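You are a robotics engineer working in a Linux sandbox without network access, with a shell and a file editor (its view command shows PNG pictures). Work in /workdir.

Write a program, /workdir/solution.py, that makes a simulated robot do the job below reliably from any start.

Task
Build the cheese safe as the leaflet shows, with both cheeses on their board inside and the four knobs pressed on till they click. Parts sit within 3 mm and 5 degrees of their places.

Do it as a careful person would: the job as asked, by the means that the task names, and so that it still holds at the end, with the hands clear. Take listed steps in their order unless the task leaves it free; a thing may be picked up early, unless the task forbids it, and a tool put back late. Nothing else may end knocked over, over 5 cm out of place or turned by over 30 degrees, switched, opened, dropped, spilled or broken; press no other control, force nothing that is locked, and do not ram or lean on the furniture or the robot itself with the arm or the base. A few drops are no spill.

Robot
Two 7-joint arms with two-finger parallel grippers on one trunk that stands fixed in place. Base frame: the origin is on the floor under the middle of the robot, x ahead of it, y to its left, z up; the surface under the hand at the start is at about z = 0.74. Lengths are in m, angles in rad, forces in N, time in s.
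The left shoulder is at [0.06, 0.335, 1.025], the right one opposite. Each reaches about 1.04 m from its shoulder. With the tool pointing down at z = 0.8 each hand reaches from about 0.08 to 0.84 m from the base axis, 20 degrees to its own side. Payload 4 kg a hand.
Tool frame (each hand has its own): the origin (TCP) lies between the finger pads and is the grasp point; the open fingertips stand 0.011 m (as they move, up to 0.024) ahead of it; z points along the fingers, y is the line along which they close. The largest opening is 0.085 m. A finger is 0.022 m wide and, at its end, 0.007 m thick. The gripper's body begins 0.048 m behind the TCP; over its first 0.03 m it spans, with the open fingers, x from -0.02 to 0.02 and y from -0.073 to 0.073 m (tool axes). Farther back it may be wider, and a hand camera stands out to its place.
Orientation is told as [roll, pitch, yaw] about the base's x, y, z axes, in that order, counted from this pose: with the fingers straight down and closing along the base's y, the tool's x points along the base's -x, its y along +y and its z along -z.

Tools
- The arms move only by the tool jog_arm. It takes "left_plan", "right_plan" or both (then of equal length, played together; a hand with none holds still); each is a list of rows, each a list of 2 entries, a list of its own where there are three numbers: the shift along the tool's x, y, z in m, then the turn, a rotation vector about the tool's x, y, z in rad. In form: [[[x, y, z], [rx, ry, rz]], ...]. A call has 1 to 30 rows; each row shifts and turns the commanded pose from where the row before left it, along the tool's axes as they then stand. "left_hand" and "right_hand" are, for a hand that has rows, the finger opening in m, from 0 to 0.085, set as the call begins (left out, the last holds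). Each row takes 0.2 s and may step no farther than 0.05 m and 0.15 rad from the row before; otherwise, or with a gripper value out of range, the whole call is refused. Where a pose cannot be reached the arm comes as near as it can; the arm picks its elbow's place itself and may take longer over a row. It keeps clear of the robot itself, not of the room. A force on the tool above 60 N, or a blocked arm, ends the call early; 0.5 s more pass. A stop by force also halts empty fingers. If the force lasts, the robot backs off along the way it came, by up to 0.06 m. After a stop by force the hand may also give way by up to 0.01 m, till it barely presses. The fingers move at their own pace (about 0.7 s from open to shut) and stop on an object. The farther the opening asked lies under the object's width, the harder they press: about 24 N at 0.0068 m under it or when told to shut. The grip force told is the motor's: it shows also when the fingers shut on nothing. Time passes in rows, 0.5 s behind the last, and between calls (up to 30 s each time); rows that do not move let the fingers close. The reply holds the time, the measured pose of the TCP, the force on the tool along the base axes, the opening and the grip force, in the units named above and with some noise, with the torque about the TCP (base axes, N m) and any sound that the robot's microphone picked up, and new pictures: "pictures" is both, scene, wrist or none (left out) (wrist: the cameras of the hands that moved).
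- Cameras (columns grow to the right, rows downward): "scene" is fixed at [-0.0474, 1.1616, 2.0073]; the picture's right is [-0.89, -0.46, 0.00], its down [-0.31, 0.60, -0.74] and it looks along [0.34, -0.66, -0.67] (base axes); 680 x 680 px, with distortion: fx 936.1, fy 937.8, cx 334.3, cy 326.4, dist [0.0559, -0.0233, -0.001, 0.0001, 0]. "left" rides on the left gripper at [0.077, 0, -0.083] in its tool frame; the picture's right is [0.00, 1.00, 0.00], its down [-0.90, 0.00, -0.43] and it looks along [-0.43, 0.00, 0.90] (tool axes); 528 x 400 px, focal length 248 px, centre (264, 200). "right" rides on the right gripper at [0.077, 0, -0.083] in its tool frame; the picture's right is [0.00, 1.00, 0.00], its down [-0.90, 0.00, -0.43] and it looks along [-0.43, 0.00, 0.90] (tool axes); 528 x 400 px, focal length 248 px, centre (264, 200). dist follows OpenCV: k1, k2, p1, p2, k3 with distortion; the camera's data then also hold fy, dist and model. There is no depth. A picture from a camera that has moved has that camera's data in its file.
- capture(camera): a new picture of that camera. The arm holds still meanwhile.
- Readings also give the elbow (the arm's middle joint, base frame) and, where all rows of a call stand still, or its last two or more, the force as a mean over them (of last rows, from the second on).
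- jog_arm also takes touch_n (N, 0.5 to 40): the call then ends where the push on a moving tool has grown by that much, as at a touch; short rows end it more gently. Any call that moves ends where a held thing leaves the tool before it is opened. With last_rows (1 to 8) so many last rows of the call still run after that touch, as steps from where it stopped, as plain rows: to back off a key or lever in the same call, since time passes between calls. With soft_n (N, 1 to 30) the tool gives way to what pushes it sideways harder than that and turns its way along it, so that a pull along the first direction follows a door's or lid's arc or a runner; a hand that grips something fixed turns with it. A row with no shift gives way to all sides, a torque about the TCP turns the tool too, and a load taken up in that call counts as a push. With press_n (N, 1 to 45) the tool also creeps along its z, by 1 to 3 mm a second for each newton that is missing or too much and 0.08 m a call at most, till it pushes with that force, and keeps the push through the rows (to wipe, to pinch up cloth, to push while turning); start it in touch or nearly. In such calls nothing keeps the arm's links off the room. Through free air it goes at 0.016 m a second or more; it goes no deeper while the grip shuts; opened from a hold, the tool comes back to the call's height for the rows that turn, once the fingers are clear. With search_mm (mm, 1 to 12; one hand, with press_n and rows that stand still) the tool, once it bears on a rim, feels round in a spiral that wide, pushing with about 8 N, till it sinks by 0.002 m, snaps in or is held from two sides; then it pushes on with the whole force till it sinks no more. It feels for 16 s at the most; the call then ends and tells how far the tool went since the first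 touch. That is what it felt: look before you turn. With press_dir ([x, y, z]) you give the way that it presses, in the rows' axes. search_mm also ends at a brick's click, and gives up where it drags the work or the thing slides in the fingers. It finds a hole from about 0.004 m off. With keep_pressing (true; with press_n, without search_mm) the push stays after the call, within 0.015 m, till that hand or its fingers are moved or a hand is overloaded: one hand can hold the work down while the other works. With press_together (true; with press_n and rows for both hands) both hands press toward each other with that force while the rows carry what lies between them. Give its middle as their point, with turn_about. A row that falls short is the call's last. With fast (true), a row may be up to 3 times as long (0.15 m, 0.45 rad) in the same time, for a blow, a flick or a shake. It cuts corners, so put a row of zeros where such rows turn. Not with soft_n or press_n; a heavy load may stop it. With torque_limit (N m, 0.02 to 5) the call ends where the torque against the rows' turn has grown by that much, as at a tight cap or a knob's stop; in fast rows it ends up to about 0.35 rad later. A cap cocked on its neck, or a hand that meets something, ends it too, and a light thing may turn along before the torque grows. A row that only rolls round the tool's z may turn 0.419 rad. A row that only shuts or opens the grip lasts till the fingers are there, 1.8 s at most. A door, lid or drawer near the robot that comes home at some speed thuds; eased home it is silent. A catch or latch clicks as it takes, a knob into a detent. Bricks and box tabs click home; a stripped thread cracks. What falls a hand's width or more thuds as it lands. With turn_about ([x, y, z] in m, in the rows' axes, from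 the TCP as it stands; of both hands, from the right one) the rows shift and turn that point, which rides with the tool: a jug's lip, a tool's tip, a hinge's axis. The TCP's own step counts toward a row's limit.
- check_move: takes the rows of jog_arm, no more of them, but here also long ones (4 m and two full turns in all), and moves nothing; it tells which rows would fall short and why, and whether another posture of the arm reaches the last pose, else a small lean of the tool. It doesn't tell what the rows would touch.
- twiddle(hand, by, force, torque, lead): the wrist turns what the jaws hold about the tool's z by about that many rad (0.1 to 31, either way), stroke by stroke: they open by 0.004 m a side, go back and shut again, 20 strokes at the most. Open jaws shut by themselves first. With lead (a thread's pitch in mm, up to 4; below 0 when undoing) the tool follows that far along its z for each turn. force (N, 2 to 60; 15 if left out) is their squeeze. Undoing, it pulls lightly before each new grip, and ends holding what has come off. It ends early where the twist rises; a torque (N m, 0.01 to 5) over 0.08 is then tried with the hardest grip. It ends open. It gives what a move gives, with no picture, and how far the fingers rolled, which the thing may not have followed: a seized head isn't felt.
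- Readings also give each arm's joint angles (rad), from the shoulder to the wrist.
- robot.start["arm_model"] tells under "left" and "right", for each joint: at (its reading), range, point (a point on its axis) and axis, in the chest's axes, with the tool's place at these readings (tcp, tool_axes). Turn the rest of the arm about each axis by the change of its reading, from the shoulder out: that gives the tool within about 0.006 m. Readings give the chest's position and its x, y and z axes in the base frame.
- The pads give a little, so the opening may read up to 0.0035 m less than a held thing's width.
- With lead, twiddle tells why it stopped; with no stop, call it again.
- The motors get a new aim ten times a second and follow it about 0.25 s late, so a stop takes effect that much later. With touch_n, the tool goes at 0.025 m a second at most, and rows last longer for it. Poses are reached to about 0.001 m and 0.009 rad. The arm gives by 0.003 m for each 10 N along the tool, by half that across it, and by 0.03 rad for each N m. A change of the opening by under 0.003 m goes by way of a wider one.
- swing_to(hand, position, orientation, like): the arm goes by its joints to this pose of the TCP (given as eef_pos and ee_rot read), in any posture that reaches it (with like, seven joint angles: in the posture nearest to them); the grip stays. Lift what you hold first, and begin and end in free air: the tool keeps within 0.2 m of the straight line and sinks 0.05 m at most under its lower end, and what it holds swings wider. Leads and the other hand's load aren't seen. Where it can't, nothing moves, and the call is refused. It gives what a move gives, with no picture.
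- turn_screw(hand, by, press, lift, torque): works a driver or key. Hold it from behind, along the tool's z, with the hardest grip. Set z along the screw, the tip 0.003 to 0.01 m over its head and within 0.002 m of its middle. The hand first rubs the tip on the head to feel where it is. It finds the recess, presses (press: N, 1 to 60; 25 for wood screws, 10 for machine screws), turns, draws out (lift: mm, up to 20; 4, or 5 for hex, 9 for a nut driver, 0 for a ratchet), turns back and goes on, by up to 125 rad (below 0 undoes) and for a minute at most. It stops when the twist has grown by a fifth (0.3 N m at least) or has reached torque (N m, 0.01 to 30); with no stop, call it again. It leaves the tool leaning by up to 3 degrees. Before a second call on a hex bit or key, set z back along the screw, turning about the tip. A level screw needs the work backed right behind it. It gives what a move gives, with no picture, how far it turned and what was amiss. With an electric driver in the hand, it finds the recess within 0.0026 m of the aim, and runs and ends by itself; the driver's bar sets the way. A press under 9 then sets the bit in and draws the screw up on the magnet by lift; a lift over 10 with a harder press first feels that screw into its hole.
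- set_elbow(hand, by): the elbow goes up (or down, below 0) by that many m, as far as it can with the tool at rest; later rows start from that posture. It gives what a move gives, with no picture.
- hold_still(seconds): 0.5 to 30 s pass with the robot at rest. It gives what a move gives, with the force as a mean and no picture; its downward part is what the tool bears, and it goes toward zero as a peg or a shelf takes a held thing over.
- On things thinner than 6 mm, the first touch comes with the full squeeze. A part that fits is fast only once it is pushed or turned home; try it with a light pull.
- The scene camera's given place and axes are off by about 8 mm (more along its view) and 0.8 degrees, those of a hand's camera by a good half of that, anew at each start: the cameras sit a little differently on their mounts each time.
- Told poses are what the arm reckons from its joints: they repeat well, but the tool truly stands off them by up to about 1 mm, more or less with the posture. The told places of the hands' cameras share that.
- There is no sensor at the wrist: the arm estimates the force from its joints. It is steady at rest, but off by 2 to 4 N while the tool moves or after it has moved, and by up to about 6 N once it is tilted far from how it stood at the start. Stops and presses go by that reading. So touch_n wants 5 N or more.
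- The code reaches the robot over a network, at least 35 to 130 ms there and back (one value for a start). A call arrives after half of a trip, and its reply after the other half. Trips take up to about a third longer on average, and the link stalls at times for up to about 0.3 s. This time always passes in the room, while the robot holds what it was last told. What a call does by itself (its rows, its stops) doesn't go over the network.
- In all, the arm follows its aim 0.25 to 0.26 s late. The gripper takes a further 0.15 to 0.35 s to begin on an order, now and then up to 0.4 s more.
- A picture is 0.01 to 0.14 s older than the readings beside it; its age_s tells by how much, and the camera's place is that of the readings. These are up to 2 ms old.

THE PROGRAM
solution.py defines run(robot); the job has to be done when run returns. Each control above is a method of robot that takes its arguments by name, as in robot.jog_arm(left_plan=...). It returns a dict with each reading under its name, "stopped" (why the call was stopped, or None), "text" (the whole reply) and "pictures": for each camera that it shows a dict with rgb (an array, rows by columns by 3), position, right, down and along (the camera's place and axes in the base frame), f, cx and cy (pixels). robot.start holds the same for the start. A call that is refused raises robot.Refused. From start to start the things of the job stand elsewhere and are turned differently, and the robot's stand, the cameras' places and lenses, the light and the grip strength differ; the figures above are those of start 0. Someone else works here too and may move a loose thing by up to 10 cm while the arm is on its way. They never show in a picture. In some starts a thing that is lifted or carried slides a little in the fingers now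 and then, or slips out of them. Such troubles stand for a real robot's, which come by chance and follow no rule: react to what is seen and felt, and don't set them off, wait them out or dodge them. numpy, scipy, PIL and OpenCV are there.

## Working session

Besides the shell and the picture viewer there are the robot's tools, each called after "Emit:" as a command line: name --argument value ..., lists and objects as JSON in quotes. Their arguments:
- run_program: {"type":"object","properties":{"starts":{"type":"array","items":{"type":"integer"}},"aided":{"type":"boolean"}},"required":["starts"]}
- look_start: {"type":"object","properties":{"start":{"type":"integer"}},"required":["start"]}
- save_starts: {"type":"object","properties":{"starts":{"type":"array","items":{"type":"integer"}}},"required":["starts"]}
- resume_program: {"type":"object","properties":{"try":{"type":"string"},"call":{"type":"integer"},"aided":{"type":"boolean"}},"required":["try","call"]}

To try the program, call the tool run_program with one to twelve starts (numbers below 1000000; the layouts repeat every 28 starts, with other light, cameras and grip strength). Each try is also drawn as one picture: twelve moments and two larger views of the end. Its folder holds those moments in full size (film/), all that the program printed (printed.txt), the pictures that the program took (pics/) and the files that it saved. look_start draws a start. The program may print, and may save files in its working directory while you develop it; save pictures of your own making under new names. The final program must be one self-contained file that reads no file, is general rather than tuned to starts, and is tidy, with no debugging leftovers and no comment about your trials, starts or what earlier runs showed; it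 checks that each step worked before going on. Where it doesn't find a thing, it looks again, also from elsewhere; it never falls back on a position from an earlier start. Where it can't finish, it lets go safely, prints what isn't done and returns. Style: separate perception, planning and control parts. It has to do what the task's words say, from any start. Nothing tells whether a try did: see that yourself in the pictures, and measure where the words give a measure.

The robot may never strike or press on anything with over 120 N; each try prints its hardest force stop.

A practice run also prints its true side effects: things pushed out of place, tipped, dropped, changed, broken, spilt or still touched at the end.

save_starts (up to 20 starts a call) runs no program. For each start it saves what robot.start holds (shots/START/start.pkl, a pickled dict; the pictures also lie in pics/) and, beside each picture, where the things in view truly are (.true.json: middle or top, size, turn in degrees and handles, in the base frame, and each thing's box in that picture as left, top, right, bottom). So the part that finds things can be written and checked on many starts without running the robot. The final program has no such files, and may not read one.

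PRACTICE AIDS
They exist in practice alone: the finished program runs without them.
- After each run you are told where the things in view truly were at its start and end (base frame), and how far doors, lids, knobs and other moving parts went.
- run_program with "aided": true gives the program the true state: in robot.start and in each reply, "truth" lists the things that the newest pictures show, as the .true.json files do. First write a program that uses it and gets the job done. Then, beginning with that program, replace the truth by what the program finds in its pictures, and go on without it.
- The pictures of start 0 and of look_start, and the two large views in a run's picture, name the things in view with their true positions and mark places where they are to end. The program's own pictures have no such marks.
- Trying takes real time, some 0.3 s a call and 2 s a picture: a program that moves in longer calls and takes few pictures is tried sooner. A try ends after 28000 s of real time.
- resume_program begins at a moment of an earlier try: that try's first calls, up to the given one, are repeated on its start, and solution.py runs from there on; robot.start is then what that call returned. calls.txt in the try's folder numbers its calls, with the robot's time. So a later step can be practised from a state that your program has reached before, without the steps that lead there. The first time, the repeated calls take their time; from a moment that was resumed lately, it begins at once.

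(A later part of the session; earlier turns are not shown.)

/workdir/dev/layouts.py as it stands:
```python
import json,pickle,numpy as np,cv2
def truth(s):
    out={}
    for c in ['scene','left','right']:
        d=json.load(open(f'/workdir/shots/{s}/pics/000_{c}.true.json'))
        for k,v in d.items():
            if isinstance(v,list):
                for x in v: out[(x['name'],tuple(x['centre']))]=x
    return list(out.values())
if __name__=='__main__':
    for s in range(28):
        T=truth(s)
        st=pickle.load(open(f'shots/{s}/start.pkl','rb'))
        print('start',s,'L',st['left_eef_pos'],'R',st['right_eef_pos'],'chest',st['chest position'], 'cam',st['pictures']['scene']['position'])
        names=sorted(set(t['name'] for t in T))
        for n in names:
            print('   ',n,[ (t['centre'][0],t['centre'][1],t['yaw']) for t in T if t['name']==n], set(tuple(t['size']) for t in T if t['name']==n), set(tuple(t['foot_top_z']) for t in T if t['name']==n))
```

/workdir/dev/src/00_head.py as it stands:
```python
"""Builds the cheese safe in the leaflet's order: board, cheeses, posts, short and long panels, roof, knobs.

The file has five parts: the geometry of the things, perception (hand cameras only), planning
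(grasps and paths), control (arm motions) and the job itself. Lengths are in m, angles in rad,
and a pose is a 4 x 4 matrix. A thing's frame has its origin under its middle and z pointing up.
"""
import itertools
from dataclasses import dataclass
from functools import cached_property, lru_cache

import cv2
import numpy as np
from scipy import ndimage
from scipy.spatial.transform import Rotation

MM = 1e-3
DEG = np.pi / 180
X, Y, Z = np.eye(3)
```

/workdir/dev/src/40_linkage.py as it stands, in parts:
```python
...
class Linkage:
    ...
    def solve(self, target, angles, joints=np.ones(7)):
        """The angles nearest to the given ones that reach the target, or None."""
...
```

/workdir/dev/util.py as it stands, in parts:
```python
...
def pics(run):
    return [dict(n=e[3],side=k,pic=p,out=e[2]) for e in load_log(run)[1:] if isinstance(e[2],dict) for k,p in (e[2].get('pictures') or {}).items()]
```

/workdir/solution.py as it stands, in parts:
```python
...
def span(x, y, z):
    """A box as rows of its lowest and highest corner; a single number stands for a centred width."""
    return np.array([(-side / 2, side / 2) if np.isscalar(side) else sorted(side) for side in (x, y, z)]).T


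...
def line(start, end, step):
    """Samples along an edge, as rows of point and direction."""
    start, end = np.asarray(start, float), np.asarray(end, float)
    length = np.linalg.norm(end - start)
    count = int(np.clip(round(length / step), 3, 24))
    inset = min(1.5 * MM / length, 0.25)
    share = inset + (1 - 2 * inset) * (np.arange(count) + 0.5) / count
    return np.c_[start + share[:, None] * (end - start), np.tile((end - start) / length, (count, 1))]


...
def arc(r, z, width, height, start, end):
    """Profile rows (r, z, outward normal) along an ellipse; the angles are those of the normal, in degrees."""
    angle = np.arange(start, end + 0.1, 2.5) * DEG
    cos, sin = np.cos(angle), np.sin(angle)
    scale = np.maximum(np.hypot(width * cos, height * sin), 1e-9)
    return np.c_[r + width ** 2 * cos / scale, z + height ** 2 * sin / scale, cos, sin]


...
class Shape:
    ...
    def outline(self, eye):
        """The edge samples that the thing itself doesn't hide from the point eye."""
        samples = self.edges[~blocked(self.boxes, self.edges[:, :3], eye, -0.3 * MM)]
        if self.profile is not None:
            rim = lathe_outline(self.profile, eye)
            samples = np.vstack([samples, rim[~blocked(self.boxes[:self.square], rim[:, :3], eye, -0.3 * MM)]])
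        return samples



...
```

View /workdir/dev/a.png

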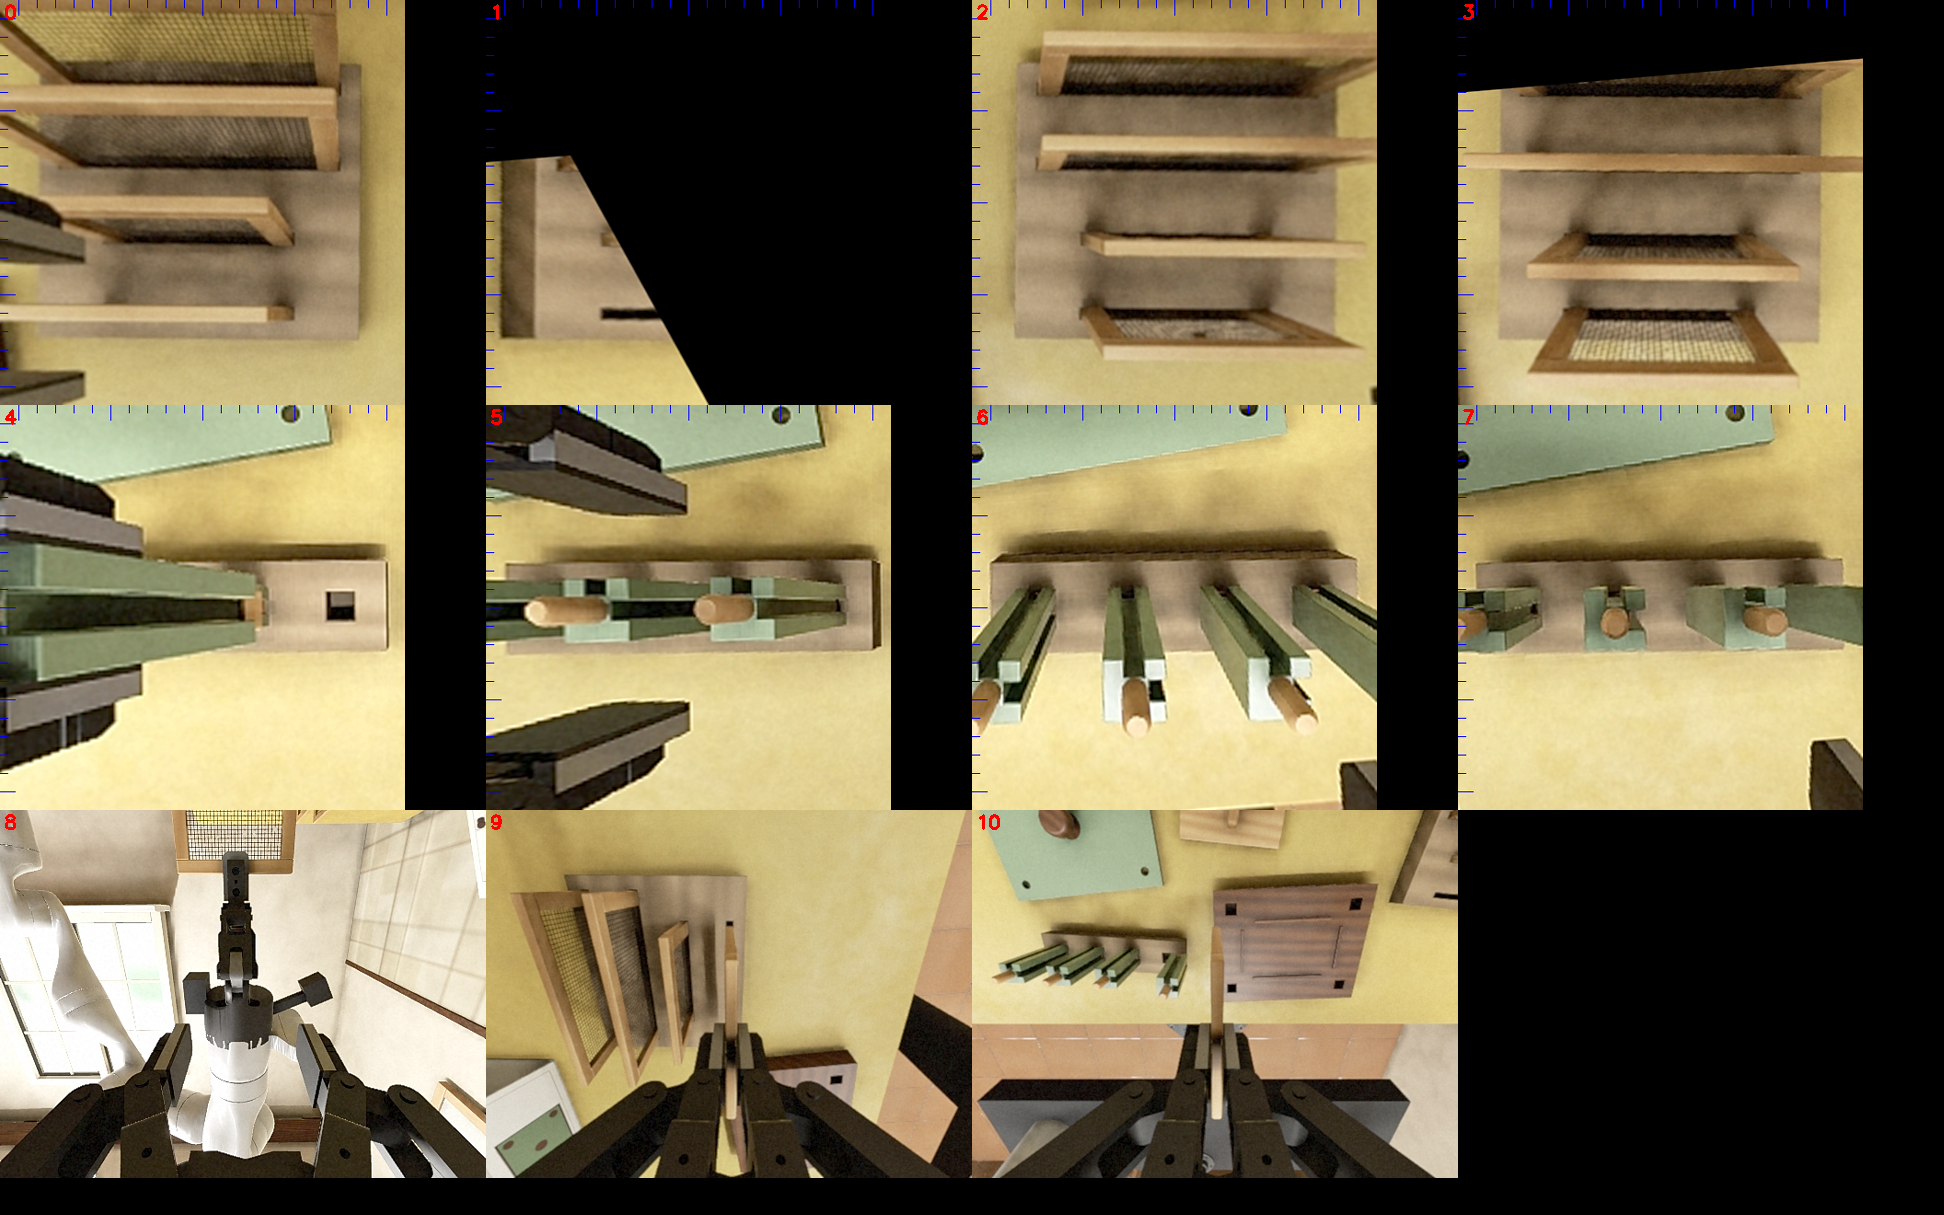

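```bash
cd /workdir/dev; python3 - <<'E'
import pickle,glob
from util import *
ks=set();fs=set()
for n in range(28):
    st=pickle.load(open(f'../shots/{n}/start.pkl','rb'))
    for c in('left','right'): p=st['pictures'][c];ks.add(tuple(p));fs.add((p['f'],p['cx'],p['cy'],p['rgb'].shape))
for r in glob.glob('../runs/01[01]_*'):
    for s in pics(r.split('/')[-1]): p=s['pic'];ks.add(tuple(p));fs.add((p['f'],p['cx'],p['cy'],p['rgb'].shape))
print(ks,fs)
E
cat > src/10_geometry.py <<'E'


# ======================================================================================
# Geometry
# ======================================================================================

def turn(vector):
    """The rotation matrix of a rotation vector."""
    return cv2.Rodrigues(np.asarray(vector, float))[0]


def turn_vector(matrix):
    return Rotation.from_matrix(matrix).as_rotvec()


def pose(position=(0, 0, 0), rotation=np.eye(3)):
    result = np.eye(4)
    result[:3, :3], result[:3, 3] = rotation, position
    return result


def upright(x=0.0, y=0.0, z=0.0, yaw=0.0):
    return pose((x, y, z), turn(yaw * Z))


def hand_pose(position, heading, pitch=0.0):
    """The tool pointing down, its camera on the side of the heading and its fingers leaning that way by pitch."""
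    return pose(position, turn(heading * Z) @ turn(-pitch * Y) @ np.diag([1.0, -1, -1]))


def twist(six):
    """The pose given by a shift and a rotation vector."""
    return pose(six[:3], turn(six[3:]))


def inverse(frame):
    return pose(-frame[:3, 3] @ frame[:3, :3], frame[:3, :3].T)


def apply(frame, points):
    return np.asarray(points) @ frame[:3, :3].T + frame[:3, 3]


def shifted(frame, shift):
    return pose(frame[:3, 3] + shift, frame[:3, :3])


def turned(frame, vector, pivot):
    """The frame turned by a rotation vector about a point, both given in the outer frame."""
    rotation = turn(vector)
    return pose(pivot + rotation @ (frame[:3, 3] - pivot), rotation @ frame[:3, :3])


def between(a, b, share):
    """The pose that share of the way from a to b."""
    rotation = a[:3, :3] @ turn(share * turn_vector(a[:3, :3].T @ b[:3, :3]))
    return pose(a[:3, 3] + share * (b[:3, 3] - a[:3, 3]), rotation)


def gap(a, b):
    """Distance and angle between two poses."""
    return np.linalg.norm(a[:3, 3] - b[:3, 3]), np.linalg.norm(turn_vector(a[:3, :3].T @ b[:3, :3]))


def stepped(path, length, angle):
    """The poses along a path after its first, no farther apart than that length and angle."""
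    steps = []
    for a, b in zip(path, path[1:]):
        count = int(np.ceil(max(np.divide(gap(a, b), (length, angle))) + 1e-9))
        steps += [between(a, b, (index + 1) / count) for index in range(count)]
    return steps


def yaw_of(frame):
    return np.arctan2(frame[1, 0] - frame[0, 1], frame[0, 0] + frame[1, 1])


def tilt_of(frame):
    return np.arccos(np.clip(frame[2, 2], -1, 1))


def wrapped(angle):
    return (angle + np.pi) % (2 * np.pi) - np.pi


def unit(vectors):
    return vectors / np.maximum(np.linalg.norm(vectors, axis=-1, keepdims=True), 1e-12)


def box_corners(box):
    return np.array(list(itertools.product(*box.T)))


def box_points(boxes, step):
    """Points spread over the faces of the boxes, which are rows of their lowest and highest corner."""
    clouds = [np.empty((0, 3))]
    for low, high in boxes:
        ticks = [np.linspace(a, b, int(np.ceil((b - a) / step)) + 1) for a, b in zip(low, high)]
        grid = np.stack(np.meshgrid(*ticks), -1).reshape(-1, 3)
        clouds.append(grid[(np.isclose(grid, low) | np.isclose(grid, high)).any(axis=1)])
    return np.vstack(clouds)


def box_distance(boxes, points, most=0.05):
    """Distance of the nearest point to the nearest box, up to that much; below zero when it is inside."""
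    near = (points > boxes[:, 0].min(axis=0) - most) & (points < boxes[:, 1].max(axis=0) + most)
    points = points[near.all(axis=1), None]
    outside = np.maximum(boxes[:, 0] - points, points - boxes[:, 1])
    return (np.linalg.norm(np.maximum(outside, 0), axis=2) + np.minimum(outside.max(axis=2), 0)).min(initial=most)


def blocked(boxes, points, eye, grow):
    """Which points are hidden from the eye by the boxes, grown by a margin."""
    rays = (eye - points)[:, None]
    rays = np.where(np.abs(rays) < 1e-9, 1e-9, rays)
    low, high = (boxes[:, 0] - grow - points[:, None]) / rays, (boxes[:, 1] + grow - points[:, None]) / rays
    enter, leave = np.minimum(low, high).max(axis=2), np.maximum(low, high).min(axis=2)
    return ((enter < leave) & (leave > 0) & (enter < 0.9)).any(axis=1)
E
cat > src/20_shapes.py <<'E'


# ======================================================================================
# The things (their measures are in mm)
# ======================================================================================

def span(x, y, z):
    """A box as rows of its lowest and highest corner; a single number stands for a centred width."""
    return np.array([(-side / 2, side / 2) if np.isscalar(side) else sorted(side) for side in (x, y, z)]).T


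def rectangle(length, width, x=0.0, y=0.0):
    return np.array([(-1, -1), (1, -1), (1, 1), (-1, 1)]) * (length / 2, width / 2) + (x, y)


def line(start, end):
    """Samples along an edge, as rows of point and direction."""
    start, end = np.asarray(start, float), np.asarray(end, float)
    length = np.linalg.norm(end - start)
    count = int(np.clip(round(length / 5), 3, 20))
    inset = min(1.5 / length, 0.25)
    share = inset + (1 - 2 * inset) * (np.arange(count) + 0.5) / count
    return np.c_[start + share[:, None] * (end - start), np.tile((end - start) / length, (count, 1))]


def loop(corners):
    return np.vstack([line(a, b) for a, b in zip(corners, np.roll(corners, -1, axis=0))])


def level(polygon, z):
    return loop(np.c_[polygon, np.full(len(polygon), z)])


def prism(polygon, bottom, top):
    uprights = [line((*corner, bottom), (*corner, top)) for corner in polygon]
    return np.vstack([level(polygon, bottom), level(polygon, top), *uprights])


def ring(x, y, z, radius, count=16):
    angle = np.arange(count) * 2 * np.pi / count
    cos, sin = np.cos(angle), np.sin(angle)
    return np.c_[x + radius * cos, y + radius * sin, np.full(count, z), -sin, cos, np.zeros(count)]


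def arc(r, z, width, height, start, end):
    """Profile rows (r, z, outward normal) along an ellipse; the angles are those of the normal, in degrees."""
    angle = np.arange(start, end + 0.1, 1.5) * DEG
    cos, sin = np.cos(angle), np.sin(angle)
    scale = np.maximum(np.hypot(width * cos, height * sin), 1e-9)
    return np.c_[r + width ** 2 * cos / scale, z + height ** 2 * sin / scale, cos, sin]


def wall(r, bottom, top):
    return np.array([(r, z, 1, 0) for z in np.arange(bottom + 1, top - 0.5, 1.0)])


class Shape:
    """How a thing is built: boxes of a material each, sharp edges, and a turned part with its profile."""

    def __init__(self, solids=(), edges=(), lathe=None, symmetry=2, skin=None):
        self.squares = len(solids)
        self.symmetry = symmetry
        self.profile = np.empty((0, 4))
        rounds = []
        if lathe:
            material, profile = lathe[0], np.vstack(lathe[1:])
            solids = [*solids, (material, span(*[2 * profile[:, 0].max()] * 2, (min(profile[:, 1]), max(profile[:, 1]))))]
            rounds = [ring(0, 0, z, r, 12)[:, :3] * MM for r, z in profile[::20, :2]]
            self.profile = profile * (MM, MM, 1, 1)
        self.materials = [material for material, _ in solids]
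        self.boxes = np.array([box for _, box in solids]) * MM
        self.edges = np.vstack([np.empty((0, 6)), *edges]) * (MM, MM, MM, 1, 1, 1)
        self.skin = np.vstack([box_points(self.boxes[:self.squares], 11 * MM), *rounds]) if skin is None else skin * MM
        self.centre = (self.boxes[:, 0].min(axis=0) + self.boxes[:, 1].max(axis=0)) / 2
        self.size = self.boxes[:, 1].max(axis=0) - self.boxes[:, 0].min(axis=0)

    def outline(self, eye):
        """The edge samples that the thing itself doesn't hide from the point eye."""
        edges, rim = self.edges, self.rim(eye)
        return np.vstack([edges[~blocked(self.boxes, edges[:, :3], eye, -0.2 * MM)],
                          rim[~blocked(self.boxes[:self.squares], rim[:, :3], eye, -0.2 * MM)]])

    def rim(self, eye):
        """Samples along the line where the turned part meets its background, about 2 mm apart."""
        r, z, out, up = self.profile.T
        cosine = (r * out + up * (z - eye[2])) / (out * max(np.hypot(*eye[:2]), 0.1 * np.abs(eye[2])) + 1e-12)
        grazed = np.abs(cosine) < 1
        spread = np.arccos(cosine[grazed])
        angle = np.arctan2(eye[1], eye[0]) + np.r_[spread, -spread]
        r, z, out, up = np.tile(self.profile[grazed], (2, 1)).T
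        points = np.c_[r * np.cos(angle), r * np.sin(angle), z]
        rays = eye - points
        directions = unit(np.cross(np.c_[out * np.cos(angle), out * np.sin(angle), up], rays))
        share = (self.profile[:, 1] - z[:, None]) / (rays[:, 2:] + 1e-9)
        passing = np.linalg.norm(points[:, None, :2] + share[..., None] * rays[:, None, :2], axis=2)
        samples = np.c_[points, directions][~(passing < self.profile[:, 0] - 0.3 * MM).any(axis=1)]
        return samples[np.unique(np.round(samples[:, :3] / (2 * MM)), axis=0, return_index=True)[1]]


def post_shape():
    """A square post with a tenon below, a dowel on top and grooves in its +x and +y faces."""
    half, slot, floor = 10.9, 3.7, 5.0
    section = [(-half, -half), (half, -half), (half, -slot), (floor, -slot), (floor, slot), (half, slot),
               (half, half), (slot, half), (slot, floor), (-slot, floor), (-slot, half), (-half, half)]
    uprights = [line((*corner, 16), (*corner, 106)) for corner in section if half in np.abs(corner)]
    return Shape([("green", span(2 * half, 2 * half, (16, 106))), (None, span(13, 13, (0, 16)))],
                 [level(section, 106), level(rectangle(2 * half, 2 * half), 16), prism(rectangle(13, 13), 0, 16), *uprights],
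                 (None, wall(4.4, 106, 124), arc(2.4, 124, 2, 3, 0, 90)), symmetry=1)


def panel_shape(length):
    """A wooden frame round a gauze."""
    window = rectangle(length - 24, 64, 0, 44)
    return Shape([("light", span(length, 6, (76, 88))), (None, span(length, 6, (0, 76)))],
                 [prism(rectangle(length, 6), 0, 88), *[loop(np.insert(window, 1, y, axis=1)) for y in (-3, 3)]])


def leaflet_shape():
    """A sheet that leans back along x; it is found by the white strip at its foot."""
    slope = np.array([np.cos(60 * DEG), 0, np.sin(60 * DEG)])
    sheet = [up * slope + side * Y for up, side in rectangle(297, 420, 148.5)]
    skin = [up * slope + side * Y for up in np.linspace(0, 297, 21) for side in np.linspace(-210, 210, 29)]
    return Shape([("white", span((0, 30), 420, (-1, 0)))], [loop(sheet)], symmetry=1, skin=np.array(skin))


CORNERS = rectangle(160, 112)
POST_HOLES = (-75, -25, 25, 75)
PANEL_SLOTS = {-60: 100, -20: 100, 20: 148, 60: 148}
BASE_TOP, RACK_FLOOR, TENON, POST_TOP, PLATE = 29, 8, 16, 106, 9

BASE = Shape([("dark", span(206, 158, (0, BASE_TOP)))],
             [prism(rectangle(206, 158), 0, BASE_TOP), *[level(rectangle(15, 15, *at), BASE_TOP) for at in CORNERS]])
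BOARD = Shape([("light", span(124, 72, (0, 8))), (None, span(14, 44, (8, 36)))], [prism(rectangle(124, 72), 0, 8)])
CHEESE = Shape(lathe=("white", arc(17, 6, 5.5, 6, -90, 0), wall(22.5, 6, 24), arc(17, 24, 5.5, 6, 0, 90)), symmetry=0)
POST = post_shape()
PANELS = {length: panel_shape(length) for length in (100, 148)}
ROOF = Shape([("green", span(200, 150, (0, PLATE)))],
             [prism(rectangle(200, 150), 0, PLATE), *[ring(*at, PLATE, 5.25) for at in CORNERS]],
             ("dark", arc(13.4, PLATE, 0.01, 0.01, -90, 0), arc(8, 34.5, 7.9, 7, -45, 0), arc(8, 34.5, 7.9, 7.5, 0, 90)))
KNOB = Shape(lathe=("dark", arc(9.3, 0, 0.01, 0.01, -90, 0), wall(9.3, 0, 12),
                    arc(0, 18.7, 11.4, 8, -45, 0), arc(0, 18.7, 11.4, 7.3, 0, 90)), symmetry=0)
POST_RACK = Shape([("grey", span(200, 48, (0, 24)))],
                  [prism(rectangle(200, 48), 0, 24), *[level(rectangle(15, 15, x), 24) for x in POST_HOLES]])
PANEL_RACK = Shape([("grey", span(174, 150, (0, 24)))], [prism(rectangle(174, 150), 0, 24)], symmetry=1)
LEAFLET = leaflet_shape()

FINGERTIP, FINGER_LINK = 24 * MM, 57 * MM


def fingertip(opening):
    """How far the fingertips stand ahead of the TCP."""
    return FINGERTIP - FINGER_LINK + np.sqrt(FINGER_LINK ** 2 - (opening / 2 - 6.4 * MM) ** 2)


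def hand_boxes(opening):
    """The room that a hand takes up, in its tool frame; the camera and the wrist come last."""
    half, tip = opening / 2 / MM, fingertip(opening) / MM
    finger = [(22, (half, half + 10), (tip - 38, tip)),
              (38, (half - 2, half + 22), (tip - 46, tip - 37)),
              (40, (min(half, 14), min(half + 40, 73)), (-48, tip - 46))]
    fingers = [span(x, np.multiply(y, side), z) for x, y, z in finger for side in (-1, 1)]
    body = [span(40, 146, (-78, -48)), span(76, 80, (-78, -56)), span((-56, 45), 146, (-140, -78)),
            span((40, 100), 44, (-125, -66)), span(110, 110, (-370, -140))]
    return np.array(fingers + body) * MM


@dataclass(eq=False)
class Thing:
    name: str
    shape: Shape
    pose: np.ndarray
    holder: "Thing" = None

    @property
    def centre(self):
        return apply(self.pose, self.shape.centre)

    @property
    def skin(self):
        return apply(self.pose, self.shape.skin)

    def moved(self, change):
        return Thing(self.name, self.shape, change @ self.pose)
E
cat > src/30_perception.py <<'E'


# ======================================================================================
# Perception
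# ======================================================================================

# Each material as soft ranges of hue (degrees), saturation and value, with the table's colour as the standard.
TABLE_COLOUR = np.array([1.0, 0.85, 0.42])
MATERIALS = {
    "table": ((37, 40, 55, 60), (0.2, 0.3, 1, 2), (0.2, 0.35, 9, 10)),
    "dark": ((-60, -40, 26, 34), (0.03, 0.1, 1, 2), (0.03, 0.08, 0.65, 0.95)),
    "light": ((18, 24, 38, 41), (0.15, 0.25, 1, 2), (0.45, 0.7, 9, 10)),
    "grey": ((15, 22, 38, 41), (0.1, 0.2, 1, 2), (0.1, 0.25, 0.85, 1.1)),
    "green": ((50, 60, 180, 200), (0.05, 0.12, 1, 2), (0.03, 0.1, 9, 10)),
    "white": ((-99, -98, 70, 110), (-2, -1, 0.18, 0.3), (0.45, 0.7, 9, 10)),
}

# How far a thing may be from where it is thought to be: shifts, then turns, along a frame's axes.
ON_TABLE = np.array([6 * MM, 6 * MM, 1 * MM, 4e-3, 4e-3, 5 * DEG])


def sample(image, pixels):
    """The image at a two-dimensional array of pixel places."""
    return cv2.remap(image, pixels.astype(np.float32), None, cv2.INTER_LINEAR, borderMode=cv2.BORDER_REPLICATE)


class Camera:
    """What is learnt of a hand camera: how it sits off its told place, and its colour cast."""

    def __init__(self):
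        self.mount = np.eye(4)
        self.balance = None

    def balance_on(self, rgb):
        red, green, blue = colours = rgb[::4, ::4].reshape(-1, 3).T
        yellow = (blue < 0.62 * green) & (red < 1.32 * green) & (red > 0.95 * green) & (green > 50)
        if not yellow.any():
            raise Mishap("the table isn't in sight")
        self.balance = (TABLE_COLOUR / np.median(colours[:, yellow], axis=1)).astype(np.float32)


class View:
    """A picture of a hand camera, with the place it was taken from and the fingers that stand in it."""

    def __init__(self, picture, camera, tool, opening):
        self.rgb = picture["rgb"].astype(np.float32)
        self.camera, self.tool, self.hand = camera, tool, hand_boxes(opening)[:-3]
        axes = np.array([picture["right"], picture["down"], picture["along"]]).T
        self.told = pose(picture["position"], turn(turn_vector(axes)))
        self.focal, self.middle = picture["f"], np.array([picture["cx"], picture["cy"]]) - 0.5
        self.size = np.array(self.rgb.shape[1::-1])
        if camera.balance is None:
            camera.balance_on(self.rgb)

    @property
    def pose(self):
        return self.told @ self.camera.mount

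    @property
    def eye(self):
        return self.pose[:3, 3]

    def project(self, points):
        local = apply(inverse(self.pose), points)
        return local[..., :2] / np.maximum(local[..., 2:], MM) * self.focal + self.middle

    def rays(self, pixels):
        return np.insert((pixels - self.middle) / self.focal, 2, 1, axis=-1) @ self.pose[:3, :3].T

    def framed(self, pixels):
        return ((pixels > 2) & (pixels < self.size - 3)).all(axis=-1)

    def shows(self, points, things=()):
        """Which points lie in the picture with neither the hand nor one of the things before them."""
        seen = self.framed(self.project(points))
        for frame, boxes, grow in [(self.tool, self.hand, MM)] + [(t.pose, t.shape.boxes, -0.2 * MM) for t in things]:
            into = inverse(frame)
            seen[seen] = ~blocked(boxes, apply(into, points[seen]), apply(into, self.eye), grow)
        return seen

    @cached_property
    def open_pixels(self):
        """1 where the picture isn't taken up by the hand."""
        pixels = np.stack(np.meshgrid(*[np.arange(3, side - 3, 6) for side in self.size]), -1)
        seen = self.shows(self.eye + self.rays(pixels).reshape(-1, 3) * 0.2).reshape(pixels.shape[:2])
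        return cv2.resize(cv2.erode(seen.astype(np.float32), None), tuple(self.size))

    @cached_property
    def materials(self):
        """For each material, how much each pixel looks like it."""
        balanced = cv2.GaussianBlur(self.rgb, (0, 0), 0.7) * self.camera.balance
        hue, saturation, value = cv2.split(cv2.cvtColor(balanced, cv2.COLOR_RGB2HSV))
        channels = (np.where(hue > 280, hue - 360, hue), saturation, value)
        return {name: np.prod([np.interp(channel, limits, (0, 1, 1, 0)) for channel, limits in zip(channels, ranges)],
                              axis=0).astype(np.float32) for name, ranges in MATERIALS.items()}


class Chart:
    """The materials that some views show in level planes over a rectangle of the table."""

    CELL = 3 * MM

    def __init__(self, views, low, high):
        self.views = views
        self.grid = np.stack(np.meshgrid(*[np.arange(a, b, self.CELL) for a, b in zip(low, high)]), -1)

    def layer(self, material, z):
        total, weight = 0, 0.2
        for view in self.views:
            pixels = view.project(np.insert(self.grid, 2, z, axis=-1))
            seen = view.framed(pixels) * sample(view.open_pixels, pixels)
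            total, weight = total + seen * sample(view.materials[material], pixels), weight + seen
        return (total / weight).astype(np.float32)

    def table(self, z):
        """The outline of the table top, as a convex polygon."""
        yellow = cv2.morphologyEx((self.layer("table", z) > 0.5).astype(np.uint8), cv2.MORPH_OPEN, np.ones((5, 5)))
        labels, count = ndimage.label(yellow)
        large = np.bincount(labels.ravel())[labels] > 0.1 * yellow.sum()
        return cv2.boxPoints(cv2.minAreaRect(self.grid[large & (yellow > 0)].astype(np.float32)))

    def stencils(self, things, yaw):
        """For each material and height: plus on the things' top faces, minus on a band round them."""
        change = upright(yaw=yaw)
        half = int(max(np.abs(thing.moved(change).skin[:, :2]).max() for thing in things) / self.CELL) + 6
        faces = []
        for thing in things:
            frame = change @ thing.pose
            for index, (material, box) in enumerate(zip(thing.shape.materials, thing.shape.boxes)):
                corners = apply(frame, box_corners(box))
                points = corners if index < thing.shape.squares else thing.moved(change).skin
                if index >= thing.shape.squares and thing.shape.squares:
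                    points = corners.mean(axis=0) + 0.85 * (corners - corners.mean(axis=0))
                mask = np.zeros((2 * half + 1, 2 * half + 1), np.uint8)
                hull = cv2.convexHull(np.round((points[:, :2] / self.CELL + half) * 16).astype(np.int32))
                height = corners[:, 2].max() if index < thing.shape.squares else np.percentile(corners[:, 2], 50)
                faces.append((material, round(height, 3), cv2.fillConvexPoly(mask, hull, 1, shift=4)))
        stencils = {}
        for key in {face[:2] for face in faces if face[0]}:
            own = np.max([mask for *face, mask in faces if tuple(face) == key], axis=0)
            above = np.max([mask * (z > key[1]) for _, z, mask in faces], axis=0)
            inside, band = own > above, cv2.dilate(own, np.ones((9, 9))) > own
            if inside.any():
                stencils[key] = (inside / inside.sum() - band / band.sum()).astype(np.float32)
        return stencils

    def search(self, things, yaws, count):
        """The best places for a group of things built round the z axis: (score, turn and shift) each."""
        layers, scores = {}, []
        for yaw in yaws:
            stencils = self.stencils(things, yaw)
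            layers.update({key: self.layer(*key) for key in stencils if key not in layers})
            scores.append(np.mean([cv2.filter2D(layers[key], -1, stencil, borderType=cv2.BORDER_CONSTANT)
                                   for key, stencil in stencils.items()], axis=0))
        best, which = np.max(scores, axis=0), np.argmax(scores, axis=0)
        peaks = np.argwhere((best == ndimage.maximum_filter(best, 9)) & (best > 0.12))
        peaks = sorted(map(tuple, peaks), key=lambda at: -best[at])[:count]
        return [(best[at], upright(*self.grid[at], 0, yaws[which[at]])) for at in peaks]


class Edges:
    """The edges that a view should show of some things, and the picture's contrast across each sample of them."""

    STEP = 0.5

    def __init__(self, view, things, others, reach):
        self.view = view
        rows = [np.empty((0, 6))]
        for thing in things:
            local = thing.shape.outline(apply(inverse(thing.pose), view.eye))
            points = apply(thing.pose, local[:, :3])
            seen = view.shows(points, [other for other in (*things, *others) if other is not thing])
            rows.append(np.c_[points, local[:, 3:] @ thing.pose[:3, :3].T][seen])
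        self.points, directions = np.hsplit(np.vstack(rows), 2)
        pixels = view.project(self.points)
        along = unit(view.project(self.points + 1e-4 * directions) - pixels)
        across = along[:, ::-1] * (-1, 1)
        self.slopes = np.stack([np.sum((view.project(self.points + 1e-5 * axis) - pixels) * across, axis=1) / 1e-5
                                for axis in (X, Y, Z)], axis=1)
        self.offsets = np.arange(-np.ceil(reach) - 1, np.ceil(reach) + 1.1, self.STEP)
        self.contrast = np.zeros((len(pixels), len(self.offsets)))
        if len(pixels):
            lines = pixels[:, None] + self.offsets[:, None] * across[:, None]
            colours = sum(sample(view.rgb, lines + shift * along[:, None]) for shift in (-1.5, -0.5, 0.5, 1.5)) / 4
            change = ndimage.gaussian_filter1d(colours, 1.2, axis=1, order=1) / self.STEP
            self.contrast = np.linalg.norm(change, axis=2) * view.framed(lines)
        self.crests = np.zeros_like(self.contrast)
        left, middle, right = self.contrast[:, :-2], self.contrast[:, 1:-1], self.contrast[:, 2:]
        self.crests[:, 1:-1] = ((middle >= left) & (middle > right)) * middle ** 2 / (middle ** 2 + 8 ** 2)

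    def jacobian(self, frame):
        """How the samples move across their edges, in pixels, as the things shift and turn along a frame's axes."""
        return np.c_[self.slopes @ frame[:3, :3], np.cross(self.points - frame[:3, 3], self.slopes) @ frame[:3, :3]]

    def nearest(self, expected, width):
        """For each sample the offset of the best edge near the expected offset, and how far it is trusted."""
        trust = self.crests * np.exp(-0.5 * ((self.offsets - expected[:, None]) / width) ** 2)
        rows, index = np.arange(len(trust)), np.clip(trust.argmax(axis=1), 1, len(self.offsets) - 2)
        left, middle, right = (self.contrast[rows, index + step] for step in (-1, 0, 1))
        fine = np.clip(0.5 * (left - right) / np.minimum(left - 2 * middle + right, -1e-9), -1, 1)
        return self.offsets[index] + self.STEP * fine, trust[rows, index]


def best_step(edges, jacobians, slack):
    """The step on a grid over the loosest directions that lays the most samples on edges."""
    pixels = 2 * slack * np.sqrt(np.mean(np.vstack(jacobians) ** 2, axis=0))
    counts = np.clip(np.round(pixels / 1.5), 0, 8).astype(int)
    counts[np.argsort(pixels)[:3]] = 0
    grid = np.array(list(itertools.product(*[np.arange(-n, n + 1) / max(n, 1) for n in counts])))
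    blur = max(np.max(pixels / np.maximum(counts, 1) * (counts > 0)) / 2, 0.75)
    score = 0
    for edge, jacobian in zip(edges, jacobians):
        near = np.exp(-0.5 * ((edge.offsets[:, None] - edge.offsets) / blur) ** 2)
        chance = np.minimum(edge.crests @ near, 1)
        chance[:, [0, -1]] = 0
        index = np.round((jacobian @ (2 * slack * grid).T - edge.offsets[0]) / edge.STEP).astype(int)
        score = score + np.take_along_axis(chance, np.clip(index, 0, len(edge.offsets) - 1), axis=1).sum(axis=0)
    return 2 * slack * grid[np.argmax(score * (1 - 0.03 * np.sum(grid ** 2, axis=1)))]


def settle_on_edges(edges, jacobians, slack, drift, widths):
    """The step that lays the samples on their edges, by least squares; drift is how far things have come already."""
    step = np.zeros(len(slack))
    for width in widths:
        normal, pull = np.diag(slack ** -2.0), -drift / slack ** 2
        for edge, jacobian in zip(edges, jacobians):
            offsets, trust = edge.nearest(jacobian @ step, width)
            normal, pull = normal + jacobian.T @ (trust[:, None] * jacobian), pull + jacobian.T @ (trust * offsets)
        step = np.linalg.solve(normal, pull)
    return step


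@dataclass
class Fit:
    """How things have to move to lie on their edges, the share of samples that then do, and their number."""
    change: np.ndarray
    support: float
    samples: int


def fit(things, views, others, frame, slack):
    """Fits things, as one rigid group, to the edges in some views."""
    drift, change = np.zeros(6), np.eye(4)
    size = max(np.linalg.norm(thing.skin - frame[:3, 3], axis=1).max() for thing in things)
    for widths in (None, (2, 1.5, 1, 1), (1, 0.7, 0.7, 0.7)):
        moved, edges = [thing.moved(change) for thing in things], []
        for view in views:
            scale = view.focal / np.linalg.norm(things[0].centre - view.eye)
            reach = 4 if widths else min(2.5 * scale * (slack[:3].max() + size * slack[3:].max()) + 3, 60)
            edges.append(Edges(view, moved, others, reach))
        samples = sum(len(edge.points) for edge in edges)
        if samples < 8:
            return Fit(np.eye(4), 0, samples)
        jacobians = [edge.jacobian(change @ frame) for edge in edges]
        step = settle_on_edges(edges, jacobians, slack, drift, widths) if widths else best_step(edges, jacobians, slack)
        drift, change = drift + step, change @ frame @ twist(step) @ inverse(frame)
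    support = sum(edge.nearest(jacobian @ step, 0.8)[1].sum() for edge, jacobian in zip(edges, jacobians)) / samples
    return Fit(change, support, samples)


def calibrate(camera, views, groups, others):
    """Finds how a camera sits on its hand from groups of things that it has seen from several sides."""
    slack = np.r_[[4 * MM] * 3, [8e-3] * 3, np.tile([5 * MM, 5 * MM, 5 * MM, 3e-3, 3e-3, 3 * DEG], len(groups))]
    drift = np.zeros(len(slack))
    for widths in ((4, 4, 3, 3, 2), (2, 2, 1.5, 1), (1, 0.7, 0.7)):
        edges, jacobians = [], []
        for view, (index, group) in itertools.product(views, enumerate(groups)):
            edges.append(Edges(view, group, others[index], 2.5 * widths[0] + 1))
            jacobian = np.zeros((len(edges[-1].points), len(groups) + 1, 6))
            jacobian[:, 0], jacobian[:, index + 1] = -edges[-1].jacobian(view.pose), edges[-1].jacobian(group[0].pose)
            jacobians.append(jacobian.reshape(-1, len(slack)))
        step = settle_on_edges(edges, jacobians, slack, drift, widths)
        drift, (mount, *steps) = drift + step, step.reshape(-1, 6)
        camera.mount = camera.mount @ twist(mount)
        groups = [[thing.moved(group[0].pose @ twist(step) @ inverse(group[0].pose)) for thing in group]
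                  for group, step in zip(groups, steps)]
    return [group[0].pose for group in groups]
E
cat >> src/00_head.py <<'E'


class Mishap(Exception):
    """A step didn't go as planned."""
E
cat > lib.py <<'E'
import glob,time
from util import *
from layouts import truth
exec(compile(''.join(open(f).read() for f in sorted(glob.glob('/workdir/dev/src/*.py'))),'/tmp/src.py','exec'))
open('/tmp/src.py','w').write(''.join(open(f).read() for f in sorted(glob.glob('/workdir/dev/src/*.py'))))
RUNS=['010_start35','010_start47','010_start52']+[f'011_start{n}' for n in (29,33,39,43,45,48,51,54)]
def tool_of(o,side): return pose(o[side+'_eef_pos'],Rotation.from_euler('xyz',o[side+'_ee_rot']).as_matrix()@np.diag([-1.,1,-1]))
def views_of(S,cams=None):
    cams=cams or {'left':Camera(),'right':Camera()}
    return [View(s['pic'],cams[s['side']],tool_of(s['out'],s['side']),s['out'][s['side']+'_width']) for s in S],cams
def draw(view,things,others=(),scale=2,crop=None,gamma=0.7):
    im=cv2.resize((255*(view.rgb/255)**gamma).astype(np.uint8),None,fx=scale,fy=scale,interpolation=cv2.INTER_CUBIC)
    e=Edges(view,things,others,3)
    if len(e.points):
        _,tr=e.nearest(np.zeros(len(e.points)),0.8);uv=view.project(e.points)
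        for u,t in zip(uv,tr): cv2.circle(im,tuple(np.round(((u+.5)*scale-.5)*16).astype(int).tolist()),12,(0,255,255) if t>.4 else (255,0,255),-1,cv2.LINE_AA,4)
        if crop:
            c=np.clip(((uv.min(0)+uv.max(0))/2).astype(int),crop,view.size-crop);im=im[(c[1]-crop)*scale:(c[1]+crop)*scale,(c[0]-crop)*scale:(c[0]+crop)*scale]
    return im
E
cat > t1.py <<'E'
from lib import *
def kit():
    I=upright(z=.74)
    pr=[Thing('post rack',POST_RACK,I)]+[Thing('post',POST,upright(x*MM,0,.748)) for x in POST_HOLES]
    nr=[Thing('panel rack',PANEL_RACK,I)]+[Thing('panel',PANELS[l],upright(0,y*MM,.748)) for y,l in PANEL_SLOTS.items()]
    return dict(base=([Thing('base',BASE,I)],1),roof=([Thing('roof',ROOF,I)],1),board=([Thing('board',BOARD,I)],1),post=(pr,1),panel=(nr,1),leaflet=([Thing('l',LEAFLET,I)],1),cheese=([Thing('c',CHEESE,I)],2),knob=([Thing('k',KNOB,I)],4))
for r in RUNS[:]:
    V,cams=views_of(pics(r));t0=time.time()
    ch=Chart(V,(.25,-.9),(1.15,.7));tb=ch.table(.74);o=f'{r} table {tb.min(0).round(2)} {tb.max(0).round(2)} '
    for k,(g,n) in kit().items():
        s=g[0].shape.symmetry;yaws=np.arange(0,360/s,6)*DEG if s else [0]
        res=ch.search(g,yaws,n+2)
        o+=f'\n  {k}: '+' | '.join(f'{sc:.2f} {T[0,3]:.3f} {T[1,3]:.3f} {yaw_of(T)/DEG:.0f}' for sc,T in res)
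    print(o if r in RUNS[:2] else o.split('\n')[0]+' '.join(l.split(':')[0].strip()+' '+'/'.join(x.split()[0] for x in l.split(':')[1].split('|') if x.strip()) for l in o.split('\n')[1:]),round(time.time()-t0,1))
E
python3 t1.py
```

```text
{('position', 'right', 'down', 'along', 'f', 'cx', 'cy', 'age_s', 'rgb')} {(247.6, 264.0, 200.0, (400, 528, 3))}
010_start35 table [ 0.35 -0.85] [1.12 0.46] 
  base: 0.81 0.652 -0.228 0 | 0.26 0.769 0.549 84 | 0.22 0.727 0.516 0
  roof: 0.67 0.712 0.093 0 | 0.23 0.811 0.639 0 | 0.22 0.754 0.093 0
  board: 0.75 0.445 -0.240 102 | 0.48 0.307 0.327 174 | 0.47 0.598 0.633 0
  post: 0.34 0.715 0.591 0 | 0.31 0.475 0.036 60 | 0.31 0.736 0.591 0
  panel: 0.55 0.613 -0.459 -108 | 0.36 0.652 -0.471 -108 | 0.35 0.577 -0.447 -108
  leaflet: 0.37 0.835 -0.276 6 | 0.37 0.865 -0.273 -174 | 0.34 1.096 -0.375 -162
  cheese: 0.64 0.448 -0.357 0 | 0.61 0.757 -0.669 0 | 0.44 1.108 -0.540 0 | 0.39 0.877 -0.447 0
  knob: 0.48 0.715 0.093 0 | 0.44 0.682 -0.090 0 | 0.41 0.727 0.315 0 | 0.41 0.748 -0.291 0 | 0.40 0.520 0.204 0 | 0.40 0.565 0.315 0 6.2
010_start47 table [ 0.46 -0.8 ] [1.14 0.5 ] 
  base: 0.76 0.565 -0.162 102 | 0.41 0.787 0.588 90 | 0.29 0.757 0.618 0
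  roof: 0.65 0.736 0.111 114 | 0.23 0.532 0.684 12 | 0.21 0.718 0.153 114
  board: 0.74 0.724 -0.555 72 | 0.48 0.652 -0.828 0 | 0.45 0.625 0.663 0
  post: 0.33 0.517 0.099 96 | 0.25 0.523 0.051 96 | 0.23 0.514 0.144 96
  panel: 0.54 0.760 -0.369 -90 | 0.40 0.799 -0.369 90 | 0.36 0.721 -0.369 -90
  leaflet: 0.35 0.943 -0.180 0 | 0.35 0.973 -0.180 180 | 0.29 0.943 -0.099 0
  cheese: 0.52 0.598 -0.558 0 | 0.49 0.505 0.663 0 | 0.47 1.105 -0.141 0 | 0.43 1.087 -0.003 0
  knob: 0.49 0.532 0.687 0 | 0.45 0.547 0.627 0 | 0.44 0.637 0.375 0 | 0.42 0.754 0.321 0 | 0.41 0.862 0.504 0 | 0.39 0.742 0.114 0 6.1
010_start52 table [ 0.45 -0.79] [1.15 0.5 ] base 0.77/0.38/0.31 roof 0.70/0.23/0.22 board 0.60/0.47/0.45 post 0.30/0.23/0.22 panel 0.41/0.28/0.28 leaflet 0.37/0.37/0.32 cheese 0.68/0.62/0.48/0.46 knob 0.55/0.52/0.51/0.50/0.49/0.48 5.4
011_start29 table [ 0.4 -0.8] [1.14 0.52] base 0.74/0.41/0.41 roof 0.53/0.24/0.23 board 0.70/0.62/0.56 post 0.26/0.24/0.23 panel 0.45/0.34/0.32 leaflet 0.35/0.35/0.28 cheese 0.65/0.60/0.48/0.47 knob 0.48/0.43/0.42/0.40/0.40/0.40 6.1
011_start33 table [ 0.3  -0.74] [1.15 0.58] base 0.68/0.29/0.26 roof 0.73/0.26/0.24 board 0.79/0.65/0.64 post 0.40/0.29/0.27 panel 0.54/0.36/0.34 leaflet 0.39/0.38/0.31 cheese 0.64/0.60/0.44/0.41 knob 0.73/0.54/0.54/0.50/0.49/0.48 6.6
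011_start39 table [ 0.29 -0.77] [1.05 0.66] base 0.62/0.53/0.34 roof 0.66/0.26/0.24 board 0.72/0.58/0.57 post 0.34/0.23/0.23 panel 0.49/0.32/0.31 leaflet 0.30/0.30/0.24 cheese 0.57/0.54/0.54/0.50 knob 0.63/0.58/0.56/0.50/0.47/0.44 6.1
011_start43 table [ 0.4  -0.76] [1.12 0.55] base 0.64/0.56/0.27 roof 0.75/0.26/0.23 board 0.73/0.54/0.51 post 0.31/0.23/0.23 panel 0.40/0.33/0.33 leaflet 0.29/0.29/0.29 cheese 0.58/0.55/0.54/0.44 knob 0.59/0.59/0.57/0.54/0.50/0.46 5.3
011_start45 table [ 0.45 -0.82] [1.15 0.5 ] base 0.76/0.39/0.29 roof 0.65/0.25/0.23 board 0.70/0.49/0.48 post 0.29/0.24/0.23 panel 0.44/0.29/0.29 leaflet 0.35/0.35/0.30 cheese 0.64/0.60/0.46/0.46 knob 0.53/0.48/0.45/0.43/0.43/0.43 5.4
011_start48 table [ 0.35 -0.85] [1.08 0.45] base 0.84/0.30/0.29 roof 0.70/0.23/0.22 board 0.74/0.50/0.48 post 0.37/0.31/0.29 panel 0.48/0.34/0.30 leaflet 0.34/0.34/0.32 cheese 0.59/0.57/0.48/0.46 knob 0.58/0.56/0.56/0.53/0.52/0.48 5.2
011_start51 table [ 0.35 -0.81] [1.15 0.51] base 0.70/0.40/0.40 roof 0.71/0.23/0.23 board 0.77/0.55/0.54 post 0.36/0.29/0.25 panel 0.53/0.34/0.34 leaflet 0.35/0.35/0.21 cheese 0.58/0.49/0.47/0.44 knob 0.62/0.59/0.59/0.49/0.49/0.46 5.5
011_start54 table [ 0.4 -0.8] [1.15 0.5 ] base 0.75/0.35/0.30 roof 0.74/0.24/0.24 board 0.79/0.52/0.48 post 0.36/0.27/0.22 panel 0.44/0.28/0.27 leaflet 0.29/0.29/0.24 cheese 0.40/0.39/0.39/0.36 knob 0.64/0.59/0.53/0.52/0.51/0.50 5.7
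```

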